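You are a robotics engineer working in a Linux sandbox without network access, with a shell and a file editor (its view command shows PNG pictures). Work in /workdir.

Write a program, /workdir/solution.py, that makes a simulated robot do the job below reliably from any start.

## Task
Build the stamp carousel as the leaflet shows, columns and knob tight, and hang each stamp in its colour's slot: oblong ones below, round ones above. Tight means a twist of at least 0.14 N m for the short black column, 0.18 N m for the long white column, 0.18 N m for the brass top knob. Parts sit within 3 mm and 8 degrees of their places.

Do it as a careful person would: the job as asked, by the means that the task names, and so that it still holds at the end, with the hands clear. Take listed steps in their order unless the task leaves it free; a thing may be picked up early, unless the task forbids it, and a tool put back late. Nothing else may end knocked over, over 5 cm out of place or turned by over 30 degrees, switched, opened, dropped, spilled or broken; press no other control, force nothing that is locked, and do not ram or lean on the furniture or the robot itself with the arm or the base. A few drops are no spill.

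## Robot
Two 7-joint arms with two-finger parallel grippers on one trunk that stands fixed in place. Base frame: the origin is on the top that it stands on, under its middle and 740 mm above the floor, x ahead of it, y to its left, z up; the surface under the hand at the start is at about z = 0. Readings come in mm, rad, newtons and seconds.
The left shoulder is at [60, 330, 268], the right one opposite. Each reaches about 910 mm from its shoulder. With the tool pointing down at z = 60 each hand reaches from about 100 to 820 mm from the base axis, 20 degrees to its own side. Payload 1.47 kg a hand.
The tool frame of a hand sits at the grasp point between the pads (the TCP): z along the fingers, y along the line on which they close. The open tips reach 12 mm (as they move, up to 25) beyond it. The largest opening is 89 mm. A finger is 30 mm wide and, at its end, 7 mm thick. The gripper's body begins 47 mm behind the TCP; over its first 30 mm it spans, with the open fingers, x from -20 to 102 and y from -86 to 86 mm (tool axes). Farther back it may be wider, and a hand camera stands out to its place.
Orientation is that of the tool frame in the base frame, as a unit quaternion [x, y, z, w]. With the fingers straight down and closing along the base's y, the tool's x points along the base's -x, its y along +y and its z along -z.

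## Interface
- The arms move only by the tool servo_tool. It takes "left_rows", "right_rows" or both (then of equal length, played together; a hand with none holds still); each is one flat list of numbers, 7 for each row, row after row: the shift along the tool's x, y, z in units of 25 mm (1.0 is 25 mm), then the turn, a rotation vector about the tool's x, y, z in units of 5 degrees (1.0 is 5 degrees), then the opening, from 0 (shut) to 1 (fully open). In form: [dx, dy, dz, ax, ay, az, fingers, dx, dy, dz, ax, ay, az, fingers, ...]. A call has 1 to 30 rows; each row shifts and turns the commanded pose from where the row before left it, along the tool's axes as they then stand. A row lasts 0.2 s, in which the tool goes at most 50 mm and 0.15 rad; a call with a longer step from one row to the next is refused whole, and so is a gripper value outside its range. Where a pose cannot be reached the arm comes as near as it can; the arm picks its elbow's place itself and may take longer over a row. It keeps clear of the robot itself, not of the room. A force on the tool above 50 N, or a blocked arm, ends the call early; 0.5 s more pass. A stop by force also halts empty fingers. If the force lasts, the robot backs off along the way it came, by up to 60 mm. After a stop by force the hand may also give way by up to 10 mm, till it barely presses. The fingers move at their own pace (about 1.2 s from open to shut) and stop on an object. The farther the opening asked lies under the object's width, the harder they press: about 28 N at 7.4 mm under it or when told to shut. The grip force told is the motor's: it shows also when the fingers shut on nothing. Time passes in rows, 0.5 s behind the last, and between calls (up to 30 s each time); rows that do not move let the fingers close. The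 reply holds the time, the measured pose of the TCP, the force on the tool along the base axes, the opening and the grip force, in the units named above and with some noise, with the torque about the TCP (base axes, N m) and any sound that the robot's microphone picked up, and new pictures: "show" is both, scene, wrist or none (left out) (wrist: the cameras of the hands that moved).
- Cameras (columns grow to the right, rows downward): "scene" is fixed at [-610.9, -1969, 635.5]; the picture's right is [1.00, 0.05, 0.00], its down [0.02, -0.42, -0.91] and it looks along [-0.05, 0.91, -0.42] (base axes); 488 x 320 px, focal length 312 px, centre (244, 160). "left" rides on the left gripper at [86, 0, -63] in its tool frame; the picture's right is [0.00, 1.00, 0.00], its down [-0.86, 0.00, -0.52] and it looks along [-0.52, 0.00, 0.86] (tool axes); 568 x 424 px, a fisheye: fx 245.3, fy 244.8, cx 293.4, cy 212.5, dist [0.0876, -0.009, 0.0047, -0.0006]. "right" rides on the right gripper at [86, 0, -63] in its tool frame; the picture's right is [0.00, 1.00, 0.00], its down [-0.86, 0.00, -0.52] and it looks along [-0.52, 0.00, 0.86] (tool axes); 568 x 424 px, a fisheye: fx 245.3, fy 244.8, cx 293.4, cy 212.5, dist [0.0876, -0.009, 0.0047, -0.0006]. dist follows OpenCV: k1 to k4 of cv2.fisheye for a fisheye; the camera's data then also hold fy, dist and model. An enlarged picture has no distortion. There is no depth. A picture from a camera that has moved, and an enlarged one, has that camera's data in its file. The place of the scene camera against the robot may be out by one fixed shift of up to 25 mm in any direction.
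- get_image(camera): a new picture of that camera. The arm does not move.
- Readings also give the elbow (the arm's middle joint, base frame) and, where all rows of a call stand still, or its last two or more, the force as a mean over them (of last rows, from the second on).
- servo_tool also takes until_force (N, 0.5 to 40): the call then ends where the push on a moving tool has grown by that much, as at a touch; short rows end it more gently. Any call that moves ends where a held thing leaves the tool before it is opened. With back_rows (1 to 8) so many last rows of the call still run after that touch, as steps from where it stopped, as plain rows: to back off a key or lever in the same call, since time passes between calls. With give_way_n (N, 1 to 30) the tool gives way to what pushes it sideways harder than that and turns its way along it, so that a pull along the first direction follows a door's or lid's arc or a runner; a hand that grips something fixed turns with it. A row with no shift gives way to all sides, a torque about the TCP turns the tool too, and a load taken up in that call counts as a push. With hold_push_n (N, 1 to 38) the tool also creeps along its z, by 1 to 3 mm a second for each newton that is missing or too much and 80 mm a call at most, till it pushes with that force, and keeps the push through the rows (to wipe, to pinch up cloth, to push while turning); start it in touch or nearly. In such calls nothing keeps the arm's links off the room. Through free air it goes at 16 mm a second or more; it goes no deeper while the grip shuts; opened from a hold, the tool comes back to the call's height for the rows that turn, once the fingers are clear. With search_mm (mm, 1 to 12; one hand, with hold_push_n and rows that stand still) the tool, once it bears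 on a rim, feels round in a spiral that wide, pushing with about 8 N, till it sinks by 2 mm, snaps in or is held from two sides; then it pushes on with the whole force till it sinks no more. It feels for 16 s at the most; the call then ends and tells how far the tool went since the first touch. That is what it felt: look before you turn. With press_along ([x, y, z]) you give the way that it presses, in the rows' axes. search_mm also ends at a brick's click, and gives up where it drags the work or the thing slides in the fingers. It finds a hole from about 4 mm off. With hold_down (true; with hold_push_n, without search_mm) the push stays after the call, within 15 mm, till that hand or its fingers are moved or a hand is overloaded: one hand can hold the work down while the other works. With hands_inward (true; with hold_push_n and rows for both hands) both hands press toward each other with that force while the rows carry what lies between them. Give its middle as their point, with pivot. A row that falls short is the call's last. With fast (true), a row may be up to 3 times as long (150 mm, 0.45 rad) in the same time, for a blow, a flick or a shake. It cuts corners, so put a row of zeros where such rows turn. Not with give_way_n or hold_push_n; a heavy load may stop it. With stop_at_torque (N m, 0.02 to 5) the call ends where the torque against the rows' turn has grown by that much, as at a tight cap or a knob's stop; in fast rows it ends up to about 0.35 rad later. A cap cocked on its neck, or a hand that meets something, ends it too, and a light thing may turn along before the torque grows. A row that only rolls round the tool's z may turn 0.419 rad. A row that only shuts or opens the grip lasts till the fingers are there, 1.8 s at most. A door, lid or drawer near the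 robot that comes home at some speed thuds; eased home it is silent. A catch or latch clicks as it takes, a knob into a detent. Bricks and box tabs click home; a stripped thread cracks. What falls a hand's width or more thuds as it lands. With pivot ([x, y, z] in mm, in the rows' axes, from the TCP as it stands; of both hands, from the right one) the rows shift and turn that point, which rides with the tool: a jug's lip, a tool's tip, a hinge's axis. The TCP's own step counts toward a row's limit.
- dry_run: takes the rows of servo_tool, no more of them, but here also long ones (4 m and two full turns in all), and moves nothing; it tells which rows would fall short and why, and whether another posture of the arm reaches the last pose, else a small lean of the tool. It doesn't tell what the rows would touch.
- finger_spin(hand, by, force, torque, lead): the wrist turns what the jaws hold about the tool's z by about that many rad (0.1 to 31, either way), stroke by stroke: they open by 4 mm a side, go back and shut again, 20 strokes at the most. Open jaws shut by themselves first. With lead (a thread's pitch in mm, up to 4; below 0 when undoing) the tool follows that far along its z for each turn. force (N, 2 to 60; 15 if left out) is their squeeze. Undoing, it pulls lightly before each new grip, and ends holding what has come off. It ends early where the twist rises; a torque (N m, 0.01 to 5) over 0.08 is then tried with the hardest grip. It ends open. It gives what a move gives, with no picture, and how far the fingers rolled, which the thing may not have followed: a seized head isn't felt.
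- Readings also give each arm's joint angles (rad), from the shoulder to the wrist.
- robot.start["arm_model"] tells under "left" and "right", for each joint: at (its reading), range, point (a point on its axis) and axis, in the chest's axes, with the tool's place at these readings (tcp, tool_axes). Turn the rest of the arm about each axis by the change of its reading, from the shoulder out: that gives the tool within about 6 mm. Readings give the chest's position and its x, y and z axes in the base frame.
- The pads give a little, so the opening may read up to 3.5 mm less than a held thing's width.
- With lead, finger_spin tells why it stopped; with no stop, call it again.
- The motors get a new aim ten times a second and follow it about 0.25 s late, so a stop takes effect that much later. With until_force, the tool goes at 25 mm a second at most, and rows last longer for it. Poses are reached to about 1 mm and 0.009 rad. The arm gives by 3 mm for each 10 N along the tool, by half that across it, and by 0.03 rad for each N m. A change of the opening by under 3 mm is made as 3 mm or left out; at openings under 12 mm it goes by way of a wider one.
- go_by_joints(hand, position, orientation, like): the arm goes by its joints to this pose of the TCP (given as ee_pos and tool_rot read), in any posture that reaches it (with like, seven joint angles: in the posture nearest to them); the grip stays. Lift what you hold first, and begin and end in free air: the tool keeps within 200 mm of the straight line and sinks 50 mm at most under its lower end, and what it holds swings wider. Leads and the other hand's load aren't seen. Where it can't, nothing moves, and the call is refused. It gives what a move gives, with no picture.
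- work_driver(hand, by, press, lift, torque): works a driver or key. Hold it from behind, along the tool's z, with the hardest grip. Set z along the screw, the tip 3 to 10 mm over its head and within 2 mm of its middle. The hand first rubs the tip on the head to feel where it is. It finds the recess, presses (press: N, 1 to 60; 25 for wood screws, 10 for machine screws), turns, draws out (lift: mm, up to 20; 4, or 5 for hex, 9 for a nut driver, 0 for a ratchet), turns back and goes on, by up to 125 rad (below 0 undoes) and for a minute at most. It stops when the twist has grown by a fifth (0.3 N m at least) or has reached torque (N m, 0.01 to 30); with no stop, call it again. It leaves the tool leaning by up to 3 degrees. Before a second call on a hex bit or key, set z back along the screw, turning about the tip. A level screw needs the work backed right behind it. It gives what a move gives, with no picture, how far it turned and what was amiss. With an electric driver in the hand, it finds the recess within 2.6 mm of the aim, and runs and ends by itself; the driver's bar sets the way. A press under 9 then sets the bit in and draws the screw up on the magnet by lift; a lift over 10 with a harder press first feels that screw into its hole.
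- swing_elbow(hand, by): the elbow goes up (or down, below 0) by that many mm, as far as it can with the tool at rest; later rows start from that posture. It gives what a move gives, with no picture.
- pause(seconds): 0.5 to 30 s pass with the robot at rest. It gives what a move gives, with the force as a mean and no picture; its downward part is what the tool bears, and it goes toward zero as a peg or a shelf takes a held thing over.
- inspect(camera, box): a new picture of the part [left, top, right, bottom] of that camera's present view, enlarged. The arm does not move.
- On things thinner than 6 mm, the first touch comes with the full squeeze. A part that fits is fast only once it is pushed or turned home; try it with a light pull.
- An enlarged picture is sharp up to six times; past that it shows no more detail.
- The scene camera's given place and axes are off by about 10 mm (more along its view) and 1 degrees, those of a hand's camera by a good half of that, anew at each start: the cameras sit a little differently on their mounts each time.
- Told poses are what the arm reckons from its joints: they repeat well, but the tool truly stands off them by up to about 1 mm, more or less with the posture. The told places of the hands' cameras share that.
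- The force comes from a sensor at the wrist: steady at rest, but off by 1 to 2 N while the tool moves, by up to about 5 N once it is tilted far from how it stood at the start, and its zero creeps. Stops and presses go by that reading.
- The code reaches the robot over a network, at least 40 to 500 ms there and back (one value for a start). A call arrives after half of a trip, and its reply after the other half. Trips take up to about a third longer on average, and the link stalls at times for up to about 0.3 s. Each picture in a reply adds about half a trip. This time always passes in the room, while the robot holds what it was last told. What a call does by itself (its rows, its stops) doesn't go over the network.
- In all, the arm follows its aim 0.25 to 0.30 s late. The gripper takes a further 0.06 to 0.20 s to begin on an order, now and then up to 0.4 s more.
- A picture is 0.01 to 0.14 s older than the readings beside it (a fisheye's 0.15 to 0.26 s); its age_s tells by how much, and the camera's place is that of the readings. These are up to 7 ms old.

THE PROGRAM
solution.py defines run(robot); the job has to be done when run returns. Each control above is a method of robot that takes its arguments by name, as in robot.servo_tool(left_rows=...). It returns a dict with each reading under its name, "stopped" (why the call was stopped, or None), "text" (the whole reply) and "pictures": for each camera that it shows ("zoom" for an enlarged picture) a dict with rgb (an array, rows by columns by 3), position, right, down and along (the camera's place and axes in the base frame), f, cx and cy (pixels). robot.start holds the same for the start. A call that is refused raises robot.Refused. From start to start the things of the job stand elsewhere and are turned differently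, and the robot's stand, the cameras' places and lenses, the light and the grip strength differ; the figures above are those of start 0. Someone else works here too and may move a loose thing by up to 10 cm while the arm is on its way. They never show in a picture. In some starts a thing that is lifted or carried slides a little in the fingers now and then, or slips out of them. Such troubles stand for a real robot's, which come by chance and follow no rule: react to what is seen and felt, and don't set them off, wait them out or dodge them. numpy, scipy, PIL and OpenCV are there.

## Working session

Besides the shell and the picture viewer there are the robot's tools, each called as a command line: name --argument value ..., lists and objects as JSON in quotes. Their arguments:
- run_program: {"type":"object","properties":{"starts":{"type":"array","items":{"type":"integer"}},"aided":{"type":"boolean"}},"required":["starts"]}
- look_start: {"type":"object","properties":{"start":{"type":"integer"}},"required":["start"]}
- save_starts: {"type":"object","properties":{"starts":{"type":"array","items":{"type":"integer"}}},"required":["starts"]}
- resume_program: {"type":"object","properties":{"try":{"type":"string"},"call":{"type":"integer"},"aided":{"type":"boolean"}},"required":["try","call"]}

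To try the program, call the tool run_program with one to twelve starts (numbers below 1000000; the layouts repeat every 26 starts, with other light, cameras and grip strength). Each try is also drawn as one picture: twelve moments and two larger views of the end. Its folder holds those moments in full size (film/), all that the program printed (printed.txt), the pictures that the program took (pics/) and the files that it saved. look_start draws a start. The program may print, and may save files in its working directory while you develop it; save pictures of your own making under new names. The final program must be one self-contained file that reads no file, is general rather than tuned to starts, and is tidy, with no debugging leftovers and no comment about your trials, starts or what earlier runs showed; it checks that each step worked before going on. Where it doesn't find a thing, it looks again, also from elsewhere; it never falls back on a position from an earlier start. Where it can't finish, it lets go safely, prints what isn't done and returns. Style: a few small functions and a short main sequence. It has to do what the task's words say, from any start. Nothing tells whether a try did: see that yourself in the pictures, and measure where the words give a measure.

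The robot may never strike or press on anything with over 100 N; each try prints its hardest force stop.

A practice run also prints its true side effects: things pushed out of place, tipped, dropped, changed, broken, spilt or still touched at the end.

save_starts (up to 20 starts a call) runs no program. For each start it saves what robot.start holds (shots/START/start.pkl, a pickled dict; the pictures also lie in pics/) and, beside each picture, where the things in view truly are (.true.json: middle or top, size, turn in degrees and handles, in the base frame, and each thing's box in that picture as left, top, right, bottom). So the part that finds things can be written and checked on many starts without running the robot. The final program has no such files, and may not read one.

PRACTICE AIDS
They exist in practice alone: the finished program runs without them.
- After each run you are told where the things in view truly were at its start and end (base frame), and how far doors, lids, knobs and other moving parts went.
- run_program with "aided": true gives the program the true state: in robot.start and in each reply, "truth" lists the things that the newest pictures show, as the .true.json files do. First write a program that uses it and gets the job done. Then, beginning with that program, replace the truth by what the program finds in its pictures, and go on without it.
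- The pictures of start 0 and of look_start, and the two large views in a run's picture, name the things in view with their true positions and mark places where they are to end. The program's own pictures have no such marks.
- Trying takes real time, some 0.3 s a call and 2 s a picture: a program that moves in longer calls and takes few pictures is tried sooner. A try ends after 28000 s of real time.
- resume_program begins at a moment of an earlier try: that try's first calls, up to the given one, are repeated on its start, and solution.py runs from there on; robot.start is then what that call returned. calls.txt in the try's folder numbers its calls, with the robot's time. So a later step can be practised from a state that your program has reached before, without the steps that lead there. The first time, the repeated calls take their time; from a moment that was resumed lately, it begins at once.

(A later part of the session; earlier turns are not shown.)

```bash
cd /workdir; cat src/00* src/10* src/15* src/20* src/40*
```

```text
from contextlib import suppress
from functools import lru_cache
from itertools import islice, product

import cv2
import numpy as np
from scipy.optimize import least_squares
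from scipy.sparse.csgraph import dijkstra
from scipy.spatial.distance import cdist
from scipy.spatial.transform import Rotation


# ---------------------------------------------------------------- geometry

X, Y, Z = np.eye(3)
RANDOM = np.random.default_rng(0)


class Trouble(Exception):
    """A step did not work out and has to be planned anew."""


class NoWay(Trouble):
    """An arm cannot get to a posture."""


def turn(axis, angle):
    x, y, z = axis
    k = np.array([[0, -z, y], [z, 0, -x], [-y, x, 0]])
    return np.eye(3) + np.sin(angle) * k + (1 - np.cos(angle)) * k @ k


def rotvec(matrix):
    return Rotation.from_matrix(matrix).as_rotvec()


def from_rotvec(vector):
    return Rotation.from_rotvec(vector).as_matrix()


def unit(v):
    return v / (np.linalg.norm(v, axis=-1, keepdims=True) + 1e-12)


def heading(angle):
    return np.array([np.cos(angle), np.sin(angle), 0.0])


def circle(count):
    return np.array([heading(2 * np.pi * k / count) for k in range(count)])


def bearing(v):
    return np.arctan2(v[1], v[0])


def wrap(angle, period=2 * np.pi):
    return (angle + period / 2) % period - period / 2


def frame(z, x):
    """Axes with the given z, and an x as near as can be to the given one."""
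    y = unit(np.cross(z, x))
    return np.stack([np.cross(y, unit(z)), y, unit(z)], 1)


def down(yaw):
    """Tool axes with the fingers straight down and the camera toward yaw."""
    return frame(-Z, heading(yaw))


class Pose:
    def __init__(self, p=(0, 0, 0), R=np.eye(3)):
        self.p, self.R = np.array(p, float), R

    def __matmul__(self, other):
        if isinstance(other, Pose):
            return Pose(self.p + self.R @ other.p, self.R @ other.R)
        return np.asarray(other) @ self.R.T + self.p

    def __add__(self, shift):
        return Pose(self.p + shift, self.R)

    def __sub__(self, shift):
        return Pose(self.p - shift, self.R)

    def inverse(self):
        return Pose(-self.R.T @ self.p, self.R.T)

    def nudged(self, shift, spin=(0, 0, 0)):
        """Shifted along and turned about its own axes."""
        return self @ Pose(shift, from_rotvec(spin))

    @property
    def yaw(self):
        return bearing(self.R[:, 0])

    @property
    def axis(self):
        return self.R[:, 2]


def upright(position, yaw=0.0):
    return Pose(position, turn(Z, yaw))


def turned_about(pose, point, angle):
    """The pose after a turn about the vertical through the point."""
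    return upright(point, angle) @ (pose - point)


def apart(a, b):
    """The distance between two points as seen from above."""
    return np.hypot(*(a - b)[:2])


def alike(a, b):
    return np.linalg.norm(a.p - b.p) < 30 and np.linalg.norm(rotvec(a.R.T @ b.R)) < 0.6


class Solids:
    """Boxes and cylinders, each given as (pose, half sizes); a cylinder has two: radius and half length."""

    def __init__(self, items):
        self.p = np.array([pose.p for pose, _ in items])[:, None]
        self.R = np.array([pose.R for pose, _ in items])
        self.half = np.array([[h[0], h[-2] if len(h) == 3 else 1e6, h[-1]] for _, h in items])[:, None]
        self.round = np.array([len(h) == 2 for _, h in items])[:, None]

    def gap(self, balls):
        """The distance of each ball (x, y, z, radius) from the nearest solid."""
        local = np.abs((balls[:, :3] - self.p) @ self.R)
        local[..., 0] = np.where(self.round, np.hypot(local[..., 0], local[..., 1]), local[..., 0])
        out = local - self.half
        distance = np.linalg.norm(np.maximum(out, 0), axis=2) + np.minimum(out.max(2), 0)
        return distance.min(0) - balls[:, 3]

    def hide(self, points, eye):
        """For each solid and point, whether the solid stands between the point and the eye."""
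        start, way = (eye - self.p) @ self.R, (points - eye) @ self.R + 1e-9
        middle, spread = -start / way, self.half / np.abs(way)
        first, last = (middle - spread).max(2), (middle + spread).min(2)
        square = (way[..., :2] ** 2).sum(2)
        middle = -(start[..., :2] * way[..., :2]).sum(2) / square
        spread = middle ** 2 + (self.half[..., 0] ** 2 - (start[..., :2] ** 2).sum(2)) / square
        spread = np.where(self.round, np.sqrt(np.maximum(spread, 0)), np.inf)
        return np.minimum(np.minimum(last, middle + spread), 0.997) > np.maximum(np.maximum(first, middle - spread), 0)


def ball_gap(a, b):
    return (cdist(a[:, :3], b[:, :3]) - a[:, 3:] - b[:, 3]).min()


def ball_row(a, b, radius, count):
    return np.c_[np.linspace(a, b, count), np.full(count, radius)]


def placed(pose, balls):
    return np.c_[pose @ balls[:, :3], balls[:, 3]]


# ---------------------------------------------------------------- the things of the job

LOWER_COLOURS = 'red', 'orange', 'yellow', 'green', 'teal', 'blue', 'purple', 'black'
UPPER_COLOURS = 'red', 'white', 'green', 'yellow', 'blue', 'black'
LYING = frame(X, Z)


class Part:
    """A convex piece of a thing, in the thing's frame."""

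    def __init__(self, colour, corners, is_round=True):
        self.colour, self.corners = colour, corners
        low, high = corners.min(0), corners.max(0)
        self.middle, half = (low + high) / 2, (high - low) / 2
        self.half = half[::2] if is_round else half
        spread = corners[np.linspace(0, len(corners) - 1, 19).astype(int)] - self.middle
        self.probes = self.middle + np.vstack([0.75 * spread, 0.35 * spread[::4]])


def turned(colour, *profile, at=0):
    """A part of round section, from its (radius, height) pairs."""
    ring = circle(48 if profile[0][0] > 40 else 24)
    return Part(colour, at + np.vstack([radius * ring + height * Z for radius, height in profile]))


class Kind:
    """A thing's shape, standing on its origin with z up, and how it is gripped."""

    def __init__(self, parts, main, tips, width, marks=(), notches=(), labels=(), sides=(), rests=(Pose(),), turns=1):
        self.parts, self.main = parts, parts[main]
        self.marks, self.notches, self.labels = list(marks), list(notches), list(labels)
        self.faint = self.main.colour == 'white' and main > 0  # then it is told by the colour of its foot
        self.cues = [self.main, *self.marks[:1], *parts[:self.faint]]
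        self.telling = {0, main, -1} | {k for k, part in enumerate(parts) if part.colour == 'steel'}
        self.tips, self.width = tips, width  # from above: the fingertips' height and what they close on
        self.sides = sides  # the heights at which it can be taken from the side
        self.rests, self.turns = rests, turns  # how it may lie on the table, the usual way first
        self.height = max(part.corners[:, 2].max() for part in parts)
        self.radius = max(np.hypot(*part.corners[:, :2].T).max() for part in parts)
        self.is_plate = self.radius > 50
        self.balls = np.vstack([covering(part) for part in parts])

    def lowest(self, pose):
        return min((pose @ part.corners)[:, 2].min() for part in self.parts)

    def rests_as_usual(self, pose):
        return abs(pose.axis[2] - self.rests[0].axis[2]) < 0.3


def covering(part):
    """Balls that fill out a part, for keeping it clear of things while it is carried."""
    half = part.half
    if len(half) == 3:
        return np.array([[x, y, part.middle[2], half[2]] for x in (-4, 4) for y in np.linspace(-14, 14, 4)])
    if half[0] > 40:
        return np.array([[*(r * heading(a) + part.middle), 4] for r in (half[0] - 4, 0.6 * half[0])
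                         for a in np.linspace(0, 2 * np.pi, 32, endpoint=False)])
    radius = min(half)
    if half[0] > 1.2 * radius:
        return np.array([[*((half[0] - radius) * heading(a) + part.middle), radius] for a in np.arange(6) * np.pi / 3])
    end = (half[1] - radius) * Z
    return ball_row(part.middle - end, part.middle + end, radius, int(end[2] / radius * 1.5) + 2)


def column_kind(colour, length):
    parts = [turned(colour, (12.7, 0), (12.7, length)), turned('steel', (3.6, length), (3.6, length + 24))]
    rims = [turned(colour, (12.6, -0.2), (12.6, -0.1)), turned('black', (4, -0.2), (4, -0.1))]
    return Kind(parts, 0, length - 24, 26, notches=rims, sides=[14, 21, 6, 0, *range(30, length, 8)],
                rests=[Pose(12.6 * Z, LYING), Pose()])


def disc_kind(radius, colours):
    slots = {colour: 2 * np.pi * k / len(colours) for k, colour in enumerate(colours)}
    dots = [turned(colour, (7.2, 3.1), (7.2, 3.2), at=(radius - 37) * heading(a)) for colour, a in slots.items()]
    notch = np.array([(radius - x, y, 3.1) for x in (3, 22) for y in (-6.2, 6.2)])
    kind = Kind([turned('grey', (radius, 0), (radius, 3)), turned('grey', (15.8, 3), (15.8, 15))], 0, 5.5, 31,
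                marks=dots, notches=[Part('not grey', notch @ turn(Z, a).T) for a in slots.values()], turns=48)
    kind.slots, kind.hook = slots, radius - 18  # where a stamp hangs
    return kind


def cuboid(colour, *spans):
    return Part(colour, np.array(list(product(*spans)), float), is_round=False)


def stamp_kind(colour, oblong):
    """The label of an oblong stamp faces its x."""
    labels = [cuboid('paper', (9.6, 9.9), (-21, 21), (2, 15.4))] if oblong else []
    if oblong:
        block = cuboid('wood or paper', (-9.5, 9.5), (-20.7, 20.7), (2.3, 15.8))
        lying = [Pose(10 * Z, LYING), Pose(23.5 * Z, turn(Y, 0.23) @ frame(X, Y))]
    else:
        block, lying = turned('wood', (13.5, 0), (13.5, 15)), [Pose(13.5 * Z, turn(Y, 0.05) @ LYING)]
    head = turned(colour, (5, 40), (8.5, 42), (10.3, 45), (11, 50), (11, 56), (10, 60), (7.5, 63.3), (3.5, 65))
    return Kind([block, turned(colour, (4.3, 15), (4.3, 40)), head], 2, 44, 22, labels=labels, sides=(10, 4, 16),
                rests=[Pose(), *lying], turns=24 if oblong else 1)


BASE = Kind([turned('black', (75, 0), (75, 9)), turned('black', (16, 12), (16, 24)),
             turned('steel', (4, 24), (4, 33))], 0, 14.5, 32)
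KNOB = Kind([turned('yellow', (12, 0), (12, 10)), turned('yellow', (12, 10), (15.6, 11.3), (15.6, 25), (11.2, 29.8))], 1, 11, 32,
            sides=(-6,), rests=[Pose(), Pose(16 * Z, LYING)])


class Thing:
    def __init__(self, name, kind, support=None, seat=Pose(), twist=0.0, keyed=False):
        self.name, self.kind = name, kind
        self.support, self.seat = support, seat  # what it belongs on, and its pose in that thing's frame
        self.twist, self.keyed = twist, keyed  # the twist that it must hold, and whether it must face a given way
        self.hangs = seat.p[2] < 0
        self.pose, self.last_seen = None, None  # the pose is None while it is lost or held
        self.seated, self.tight = support is None, not twist
        self.sought = False  # whether it has been looked for in vain
        self.not_at = []  # spots at which a close look did not show it
        self.label = 0.0  # how sure it is that an oblong stamp's label is where its pose says

    @property
    def place(self):
        return self.support.pose @ self.seat

    @property
    def mounted(self):
        """Whether it is at its place on the carousel, well seated or not."""
        return (bool(self.support and self.support.pose) and np.linalg.norm(self.pose.p - self.place.p) < 25
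                and self.pose.axis[2] > 0.9)

    def faces_right(self, pose):
        return not self.keyed or abs(wrap(pose.yaw - self.place.yaw)) < np.radians(5.5)

    def rests_on(self, other):
        return self is other or bool(self.support and self.support.rests_on(other))

    def solids(self, pose=None, parts=None):
        return [((pose or self.pose) @ Pose(part.middle), part.half) for part in parts or self.kind.parts]


def stamps_for(disc, oblong):
    return [Thing(f'{colour} {"oblong" if oblong else "round"} stamp', stamp_kind(colour, oblong), disc,
                  upright(disc.kind.hook * heading(angle) - 40 * Z, angle), keyed=oblong)
            for colour, angle in disc.kind.slots.items()]


def job_list(base):
    """The things to be fitted, in the leaflet's order."""
    short = Thing('short black column', column_kind('black', 62), base, Pose(24 * Z), twist=0.14)
    large = Thing('large disc', disc_kind(91.5, LOWER_COLOURS), base, upright(86 * Z, np.radians(-89.5)), keyed=True)
    long = Thing('long white column', column_kind('white', 74), large, Pose(16 * Z), twist=0.18)
    small = Thing('small disc', disc_kind(66.5, UPPER_COLOURS), large, upright(90 * Z, np.radians(5.5)), keyed=True)
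    knob = Thing('brass knob', KNOB, small, Pose(16 * Z), twist=0.18)
    return [short, large, long, *stamps_for(large, True), small, knob, *stamps_for(small, False)]


# ---------------------------------------------------------------- the arms

FULL_OPENING = 88.8
JOINT_MARGIN = 0.04


def fingertip(opening):
    """How far the fingertips reach beyond the TCP."""
    return np.sqrt(55 ** 2 - (opening / 2 - 9.5) ** 2) - 30


@lru_cache(None)
def hand_balls(opening):
    """Balls that cover the gripper and its camera, in the tool frame."""
    tip, half, balls = fingertip(opening), opening / 2, []
    for side in (1, -1):
        balls += [(x, side * (half + 3.5), tip - 4, 4) for x in (-11, -4, 4, 11)]
        balls += [(x, side * (half + 6.5), tip - z, 7) for x in (-8, 0, 8) for z in (15, 26, 37)]
        balls += [(0, side * (half + 7), tip - 48, 14), (0, side * (half + 25), tip - 60, 13),
                  (0, side * (41 + 0.38 * opening), -40 - 0.26 * opening, 13),
                  (0, side * 29, -64, 25), (0, side * 17, -102, 37), (0, side * 15, -140, 41),
                  (-46, side * 6, -90, 15), (-46, side * 6, -106, 15), (86, side * 4, -72, 22)]
    return np.array(balls + [(0, 0, -64, 25), (55, 0, -105, 20), (84, 0, -88, 20)], float)


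class Kinematics:
    def __init__(self, model, chest):
        self.at, self.limits = np.array(model['at']), np.array(model['range'])
        self.points, self.axes = np.array(model['point']) + chest, unit(np.array(model['axis']))
        self.tool = Pose(np.array(model['tcp']) + chest, np.array(model['tool_axes']).T)
        self.shoulder = self.points[0]

    def chain(self, q):
        """The tool's pose, and a point on and the direction of each joint's axis."""
        R, shift, points, axes = np.eye(3), np.zeros(3), [], []
        for point, axis, angle in zip(self.points, self.axes, q - self.at):
            points.append(R @ point + shift)
            axes.append(R @ axis)
            R = R @ turn(axis, angle)
            shift = points[-1] - R @ point
        return Pose(shift, R) @ self.tool, np.array(points), np.array(axes)

    def allows(self, q):
        return q is not None and (np.abs(q - self.limits.mean(1)) < np.ptp(self.limits, axis=1) / 2 - JOINT_MARGIN).all()

    def slack(self, q):
        """How far the elbow is from being folded shut; close to that it swings out by itself in straight moves."""
        return self.limits[3, 1] - q[3]

    def ahead(self, q):
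        """How far the wrist is ahead of the first axis; over or behind it, the robot may choose another posture."""
        return (self.chain(q)[1][4] - self.shoulder) @ heading(self.axes[0, 2] * q[0])

    def solve(self, pose, seed):
        """Joint angles near the seed, with its third joint kept and without regard to stops, that reach the pose."""
        q, free = np.array(seed, float), [0, 1, 3, 4, 5, 6]
        for _ in range(25):
            tool, points, axes = self.chain(q)
            error = np.r_[(pose.p - tool.p) / 300, rotvec(pose.R @ tool.R.T)]
            if np.abs(error).max() < 1e-3:
                return wrap(q - self.limits.mean(1)) + self.limits.mean(1)
            jacobian = np.c_[np.cross(axes, tool.p - points) / 300, axes].T[:, free]
            step = np.linalg.solve(jacobian.T @ jacobian + 1e-4 * np.eye(6), jacobian.T @ error)
            q[free] += step * min(1, 0.7 / np.abs(step).max())
        return None

    def postures(self, pose):
        """Postures that reach the pose, the one with the elbow straight above first."""
        wrist = pose @ [0, 0, -240] - self.shoulder
        reach, sense = np.hypot(*wrist[:2]), self.axes[0, 2]
        for swivel in (0, 0.5, -0.5, 1.0, -1.0) if 125 < reach and np.linalg.norm(wrist) < 740 else ():
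            q = np.array([sense * bearing(wrist) - swivel, (reach - 480) / 380, swivel, 2.2, 0, 0.9, 0])
            q[6] = -sense * bearing(self.chain(q)[0].R.T @ pose.R[:, 0])
            q = self.solve(pose, q)
            if self.allows(q):
                yield q

    def folded(self, facing, roll=0, lean=0.9):
        """The posture with the hand drawn in and up toward that bearing, fingers down."""
        return np.array([self.axes[0, 2] * facing, -lean, 0, 2.3, 0, 0.84 + lean, roll])

    def links(self, q):
        """Balls round the upper arm, the forearm and the wrist."""
        _, near, far = self.body(q)
        return np.vstack([near[-4:], far])

    def body(self, q):
        """The tool's pose, balls round the arm's near part and balls round its far part."""
        tool, points, axes = self.chain(q)
        shoulder, elbow, wrist = points[1], points[3], points[4]
        along = axes[4] * np.sign(axes[4] @ (wrist - elbow))
        foot, bend, out = shoulder * [1, 1, 0], wrist - 228 * along, -self.axes[0, 2] * axes  # the arms are mirror images
        near = [ball_row(foot + 30 * Z, foot + 78 * Z, 67, 2), ball_row(foot + 125 * Z, shoulder, 55, 4),
                ball_row(shoulder - 88 * out[1], shoulder + 25 * out[1], 47, 3),
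                ball_row(0.67 * shoulder + 0.33 * points[2] - 55 * out[1], points[2], 56, 4)]
        far = [ball_row(elbow - 5 * out[3], elbow + 85 * out[3], 56, 3),
               ball_row(elbow + 84 * out[3], bend + 82 * out[3], 46, 3)[1:],
               ball_row(bend + 12 * out[3], bend + 100 * along, 52, 3),
               ball_row(wrist - 75 * along + 45 * out[5], wrist + 55 * out[5], 45, 2),
               ball_row(wrist, tool @ [0, 0, -250], 46, 2), ball_row(tool @ [0, 0, -212], tool @ [0, 0, -175], 46, 2)]
        return tool, np.vstack(near), np.vstack(far)


# ---------------------------------------------------------------- the workplace

NEAR, FAR = np.array([[-360, -572], [428, 592]])  # the table's corners, from where the base is put out
MAST = [(Pose([-45, 0, 400], turn(Y, -0.1)), (30, 400)), (Pose([0, 0, 30]), (52, 32))]
LEAFLET_LEAN = turn(Y, 0.35)


def furniture(middle, leaflet):
    """The table, the walls behind and to its left, the cabinet to its right and the leaflet's stand, as solids.
    As long as the leaflet has not been found, a wider stretch is kept free for it."""
    foot, width = (middle + 200 * X, 290) if leaflet is None else (leaflet, 213)
    return [(Pose(middle + [0, 0, -515]), (2000, 2000, 500)),
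            (Pose(middle + [FAR[0] + 500, 0, 0]), (500, 2000, 2000)),
            (Pose(middle + [0, FAR[1] + 493, 0]), (2000, 500, 2000)),
            (Pose(middle + [490, NEAR[1] - 515, 0]), (500, 500, 2000)),
            (Pose(foot, LEAFLET_LEAN).nudged([37, 0, 142]), (40, width, 142))]


class Cell:
    """The robot, and what it knows of the things round it."""

    def __init__(self, robot):
        self.robot, self.reply = robot, robot.start
        self.hands = [Hand(self, 'left'), Hand(self, 'right')]
        self.middle, self.leaflet = None, None  # of the table, and of the leaflet's lower edge
        self.base = Thing('base', BASE)
        self.things = [self.base, *job_list(self.base)]
        self.shaken = False  # whether the carousel may have been moved
        self.doubted = False  # whether the last glance at it suggested so
        self.wound = 0.0  # how its uppermost disc was turned when the last thread was tightened
        self.kept_clear = []  # solids in which nothing is to be put down for now
        self.verdicts = {}  # what has been worked out about holds since the robot last moved

    def call(self, control, **arguments):
        """The robot's reply, or None if it refuses."""
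        try:
            reply = getattr(self.robot, control)(**arguments)
        except self.robot.Refused:
            return None
        if 'left_ee_pos' in reply:
            self.reply, self.verdicts = reply, {}
        return reply

    def fixed(self, *without):
        items = [] if self.middle is None else furniture(self.middle, self.leaflet)
        items += MAST + [(Pose(hand.arm.shoulder * [1, 1, 0]), (65, 12)) for hand in self.hands]
        return items + [item for thing in self.things if thing.pose and thing not in without for item in thing.solids()]

    def solids(self, *without):
        """What the arms have to keep clear of."""
        return Solids(self.fixed(*without))

    def screens(self, *without):
        """What may block a camera's view."""
        return Solids(self.fixed(*without) + [item for hand in self.hands if hand.load not in (None, *without)
                                              for item in hand.load.solids(hand.pose @ hand.hold)])

    def has_room(self, thing, pose):
        return self.solids().gap(placed(pose, thing.kind.balls)).min() > -6

    def on_table(self, points):
        if self.middle is None:
            return (np.abs(points[:, :2] - [250, 0]) < 350).all(1)
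        spots = (points - self.middle)[:, :2]
        return ((spots > NEAR + 8) & (spots < FAR - 8)).all(1)

    def nearest_hands(self, point):
        return sorted(self.hands, key=lambda hand: apart(hand.arm.shoulder, point))

    def carrier(self):
        return next((hand for hand in self.hands if hand.load), None)

    def lost(self):
        return [thing for thing in self.things if not thing.pose and all(hand.load is not thing for hand in self.hands)]

    def loose(self):
        return [thing for thing in self.things if thing.pose and not thing.seated]

    def carousel(self):
        return [thing for thing in self.things if thing.seated or thing.pose and thing.mounted]

    def plates(self):
        return [thing for thing in self.carousel() if thing.kind.is_plate]

    def move_carousel(self, part, pose, whole=True):
        """Takes a part's new pose: what rests on a disc follows that disc, and the rest may shift along."""
        change, shift = pose @ part.pose.inverse(), (pose.p - part.pose.p) * whole
        for thing in self.carousel():
            thing.pose = change @ thing.pose if part.keyed and thing.rests_on(part) else thing.pose + shift
```

```bash
cd /workdir; cat src/70* src/80*
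```

```text
# ---------------------------------------------------------------- the steps of the job

PITCH = 1.25
GIVEN_UP = 9  # as a count of misfits: the load is to be let go wherever it next touches down
COLUMN_TORQUE, KNOB_TORQUE = 0.35, 0.25  # the columns get more, so that they do not turn on when the knob is tightened


def make_room(cell):
    """Draws the base a little away from an arm's foot if it stands too close to that for every slot to be reached."""
    base, solids = cell.base, Solids(cell.fixed(cell.base)[1:])
    away = base.pose.p - cell.nearest_hands(base.pose.p)[0].arm.shoulder
    if np.hypot(*away[:2]) > 230 or not (pick := plan_pick(cell, base, ANY_GRASP[:2])):
        return
    shift = max((36 * heading(bearing(away) + angle) for angle in ANGLES[:7]),
                key=lambda shift: min(10, solids.gap(placed(base.pose + shift, BASE.balls)).min()))
    hand, cell.shaken = pick.hand, True
    go_to(pick)
    reach_for(pick)
    hand.grip(0)
    hand.slide(hand.aim + shift, speed=20, until_force=25)
    cell.move_carousel(base, base.pose + (hand.pose.p - pick.tool().p) * [1, 1, 0])
    hand.grip(pick.opening)
    hand.withdraw(CARRY)


def go_to(pick):
    pick.hand.other.park()
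    pick.hand.grip(pick.opening)
    pick.hand.travel(pick.posture, pick.tool(1))


def reach_for(pick):
    pick.hand.slide(pick.tool(1))
    if pick.hand.slide(pick.tool(), until_force=3):
        raise Trouble(f'the fingers touched something on their way to the {pick.thing.name}')


def approach(cell, pick):
    """Brings the open fingers round a thing, checking from above and from close by that it is where it was."""
    hand, thing = pick.hand, pick.thing
    go_to(pick)
    view = hand.look()
    check_target(cell, view, thing, 8)
    review(cell, view)
    reach_for(pick)
    check_target(cell, hand.look(), thing, 4)
    if apart(pick.tool().p, hand.pose.p) > 1.2:
        hand.slide(hand.aim + (pick.tool().p - hand.pose.p) * [1, 1, 0])


def take(cell, pick):
    """Takes hold of a thing and, unless it is on its thread, lifts it clear."""
    hand, thing = pick.hand, pick.thing
    approach(cell, pick)
    mounted, way = thing.mounted, way_out(cell, thing)
    hand.close_on(thing, thing.pose, pick.width)
    if mounted and thing.twist:
        tighten(cell, hand)
        return check_seat(cell, hand, thing)
    tool = hand.aim
    for shift in way:
        hand.slide(tool + shift, speed=40 if len(way) > 1 else 120)


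def hand_over(cell, giver, offer, first, second):
    """Passes a thing that was picked up lying to the other hand, which takes it along its axis."""
    taker, thing = giver.other, giver.load
    giver.misfits += 1
    taker.park()
    giver.travel(first, offer)
    check_hold(cell, giver.look(), giver)
    pose = giver.pose @ giver.hold
    tool = taking_tool(thing, pose)
    taker.grip(thing.kind.width + 20)
    taker.travel(second, tool.nudged([0, 0, -75]))
    if taker.slide(tool, until_force=4):
        raise Trouble(f'the fingers touched something on their way to the {thing.name}')
    giver.feel()
    taker.close_on(thing, pose, thing.kind.width, excess=9)  # if it is askew, it squares up once the giver lets go
    giver.load = None
    giver.grip(giver.width + 22)
    giver.withdraw(60)
    giver.park()


def set_down(cell, hand):
    thing = hand.load
    hand.other.park()
    posture, tool = plan_set_down(cell, hand)
    hand.travel(posture, tool + CARRY * Z)
    view, rest = hand.look(), tool @ hand.hold
    check_hold(cell, view, hand)
    review(cell, view)
    if (tool @ hand.hold).axis @ rest.axis < 0.97:
        raise Trouble(f'the {thing.name} has swung round in the fingers')
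    if not hand.slide(tool + 22 * Z, until_force=3):
        hand.slide(tool - 6 * Z, speed=10, until_force=3)
    early = (hand.pose @ hand.hold).p[2] > rest.p[2] + 9
    if early and hand.misfits < GIVEN_UP:
        hand.misfits = GIVEN_UP
        cell.kept_clear.append((Pose(rest.p), (60, 50)))
        raise Trouble(f'something is in the way of the {thing.name}')
    hand.give_up_load()
    thing.pose = None if early else rest
    hand.grip(hand.width + 14)
    hand.withdraw(CARRY)


def seat(cell, hand, posture, above):
    """Brings the load to its place on the carousel and fits it there."""
    thing = hand.load
    hand.other.park()
    hand.travel(posture, above)
    view = hand.look()
    check_hold(cell, view, hand)
    if thing.hangs or thing.twist:
        check_carousel(cell, view, thing.support)
    posture, above = plan_seat(cell, hand, thing, hand.hold) or (None, None)
    if above and alike(above, hand.pose) and np.abs(posture - hand.q)[:4].max() < 0.4:
        hand.slide(above)
        (hang if thing.hangs else screw_on if thing.twist else slip_on)(cell, hand, above - way_in(thing)[0])
        check_seat(cell, hand, thing)


def misfit(cell, hand):
    cell.shaken, hand.misfits = True, hand.misfits + 1
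    return Trouble(f'the {hand.load.name} does not go into its place')


def feel_for_stud(hand):
    hand.rows([STILL] * 3, hold_push_n=10, search_mm=5, press_along=(hand.pose.R.T @ -Z).tolist())


def slip_on(cell, hand, tool):
    """Lowers a disc over the stud of its column, which has a thin tip and then a shoulder, and turns it true."""
    disc, touched = hand.load, hand.slide(tool - 5 * Z, speed=15, until_force=2.5)
    for _ in range(3):
        if hand.pose.p[2] > tool.p[2] + 4:
            feel_for_stud(hand)
    if not touched or hand.pose.p[2] > tool.p[2] + 10:
        hand.slide(hand.aim + 40 * Z, speed=40)
        raise misfit(cell, hand)
    hand.give_up_load()
    if find_on_carousel(cell, [hand.look()], disc):
        spin = np.clip(wrap(disc.place.yaw - disc.pose.yaw), -0.25, 0.25)
        hand.slide(turned_about(hand.pose, disc.place.p, spin))
        disc.pose = disc.last_seen = upright(disc.pose.p, disc.pose.yaw + spin)
    hand.grip(hand.width + 14)


def screw_on(cell, hand, tool):
    """Lowers a part onto its stud and gives it a first turn; a light pull tells whether the thread has taken."""
    hand.slide(tool + 14 * Z, until_force=3)
    for retry in (False, True, True):
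        if not hand.slide(hand.aim - 15 * Z, speed=8, until_force=3):
            break
        if retry:
            feel_for_stud(hand)
        hand.slide(hand.aim.nudged([0, 0, 0.2], 0.6 * Z))
        height = hand.pose.p[2]
        if hand.slide(hand.aim + 8 * Z, speed=5, until_force=3) and hand.pose.p[2] < height + 3:
            return tighten(cell, hand)
    raise misfit(cell, hand)


def tighten(cell, hand):
    """Spins the part home, and then tries it with the full grip for the twist that it holds."""
    thing = hand.load
    torque = KNOB_TORQUE if thing.kind is KNOB else COLUMN_TORQUE
    hand.give_up_load()
    for _ in range(5):
        reply = cell.call('finger_spin', hand=hand.name, by=31, force=15, torque=torque, lead=PITCH)
        hand.aim, hand.opening = hand.pose, hand.width
        if reply and reply['stopped'] and holds_twist(hand, thing.twist + 0.04):
            thing.tight = True
            return
    raise Trouble(f'the {thing.name} does not get tight')


def holds_twist(hand, twist):
    """Grips the part and turns it on by a few small steps; tells whether it resists with that twist."""
    if hand.q[6] > 2.5:
        hand.slide(hand.aim.nudged([0, 0, 0], -0.5 * Z))
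    opening, idle = hand.opening, hand.read('ft_torque')[2]
    hand.grip(0)
    for _ in range(8):
        hand.rows([(np.zeros(3), 0.035 * Z), STILL, STILL])
        if held := hand.read('ft_torque')[2] - idle >= twist:
            break
    hand.grip(opening)
    return held


def hang(cell, hand, tool):
    """Slides a stamp's neck in to the end of its slot, and lowers its head onto the disc."""
    (out, side, _), (above, mouth, inside) = hand.load.place.R.T, way_in(hand.load)
    for aside in np.outer([0, 2.5, -2.5], side):
        if hand.slide(tool + aside + mouth, until_force=3):
            raise misfit(cell, hand)
        if not hand.slide(tool + aside + inside + 5 * out, speed=12, until_force=4):
            hand.slide(tool + aside + inside - 4 * out, speed=6, until_force=2.5)
        if (hand.pose.p - tool.p) @ out < 6:
            break
        hand.slide(tool + aside + mouth, speed=40)
    else:
        hand.slide(tool + above)
        raise misfit(cell, hand)
    rest = hand.pose - inside + 0.7 * out
    if not hand.slide(rest + 4 * Z, until_force=6):
        hand.slide(rest - 2 * Z, speed=8, until_force=2.5)
    hand.give_up_load()
    hand.grip(31)


def set_right(cell, pick, spin):
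    """Takes a hanging stamp by its head, turns it true and slides it to the end of its slot."""
    hand, stamp, out = pick.hand, pick.thing, pick.thing.place.R[:, 0]
    approach(cell, pick)
    neck, short = stamp.pose.p + out, max(0, (stamp.pose.p - stamp.place.p) @ out)
    hand.close_on(stamp, stamp.pose, pick.width)
    tool = hand.pose + out + Z
    if not any(hand.slide(turned_about(tool, neck, spin * k / 4), speed=10, until_force=6) for k in range(5)):
        hand.slide(hand.aim - (short + 4) * out, speed=6, until_force=2.5)
    hand.slide(hand.pose + 0.7 * out - Z)
    hand.give_up_load()
    hand.grip(pick.opening)
    check_seat(cell, hand, stamp)


def check_seat(cell, hand, thing):
    """Looks at a thing that was just let go at its place, and draws the hand back."""
    view = hand.look()
    hand.withdraw(thing.kind.height - thing.kind.tips + 30)
    if not find_on_carousel(cell, [view], thing) or not thing.seated:
        cell.shaken = True
        if not thing.kind.is_plate:
            lose(thing)
        raise Trouble(f'the {thing.name} does not seem to sit right')
    if thing.twist:
        find_carousel(cell)
        cell.wound = thing.support.pose.yaw


def check_all(cell):
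    """Looks the finished carousel over for stamps that have left their places and for threads that were turned back."""
    views = find_carousel(cell)
    for hand in cell.hands:
        hand.other.park()
        views += tour(cell, hand, round_carousel(cell))
    for thing in cell.things:
        if thing.hangs:
            check_stamp(cell, views, thing)
        elif thing.kind is KNOB and wrap(thing.support.pose.yaw - cell.wound) > np.radians(4):
            thing.seated = thing.tight = False


# ---------------------------------------------------------------- the job

def advance(cell, thing):
    """Takes the next step toward having that thing seated."""
    hand, lost = cell.carrier(), [other for other in cell.lost() if other is thing or not other.sought]
    if cell.shaken:
        find_carousel(cell)
    elif not hand and lost:
        locate(cell, lost[0])
    elif not hand and thing.kind.labels and thing.label < 0.8:
        find_label(cell, thing)
    elif not hand and (plan := plan_set_right(cell, thing)):
        set_right(cell, *plan)
    elif not hand:
        take(cell, choose_pick(cell, thing))
    elif hand.load is thing and hand.misfits < 2 and (plan := plan_seat(cell, hand, thing, hand.hold)):
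        seat(cell, hand, *plan)
    elif hand.load is thing and hand.misfits < 2 and (plan := plan_handover(cell, hand)):
        hand_over(cell, hand, *plan)
    else:
        set_down(cell, hand)


def back_off(cell):
    """Draws the hands back from whatever went wrong, the empty one first."""
    for hand in sorted(cell.hands, key=lambda hand: bool(hand.load)):
        if hand.rest is not None and hand.pose.p[2] < 340:
            if not hand.load and hand.opening == 0:
                hand.grip(hand.width + 14)
            hand.withdraw(40)


def attempt(cell, step, *arguments):
    """Runs a step; tells whether it went without trouble."""
    try:
        step(cell, *arguments)
        return True
    except Trouble as trouble:
        print(f'Trying again: {trouble}.')
        return step is not back_off and attempt(cell, back_off) and False


def see_to(cell, thing):
    """Works on a thing till it is seated or too much has gone wrong; tells whether it is seated."""
    steps = troubles = 0
    cell.kept_clear.clear()
    for hand in cell.hands:
        hand.barred.clear()
    while not thing.seated and steps < 40 and troubles < 15:
        steps, troubles = steps + 1, troubles + (not attempt(cell, advance, thing))
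    return thing.seated


def build(cell):
    """Seats the things in their order, till all are there at a last look or one cannot be seated."""
    for _ in range(3):
        if not all(see_to(cell, thing) for thing in cell.things):
            return
        if attempt(cell, check_all) and all(thing.seated for thing in cell.things):
            return


def leave(cell):
    if cell.carrier():
        set_down(cell, cell.carrier())
    for hand in cell.hands:
        hand.park()


def run(robot):
    cell = Cell(robot)
    if any(attempt(cell, survey) for _ in range(3)):
        attempt(cell, make_room)
        build(cell)
        any(attempt(cell, leave) for _ in range(3))
    left = [thing.name for thing in cell.things if not thing.seated]
    print('Not done: ' + ', '.join(left) if left else 'The carousel is built and all stamps hang in their slots.')
```

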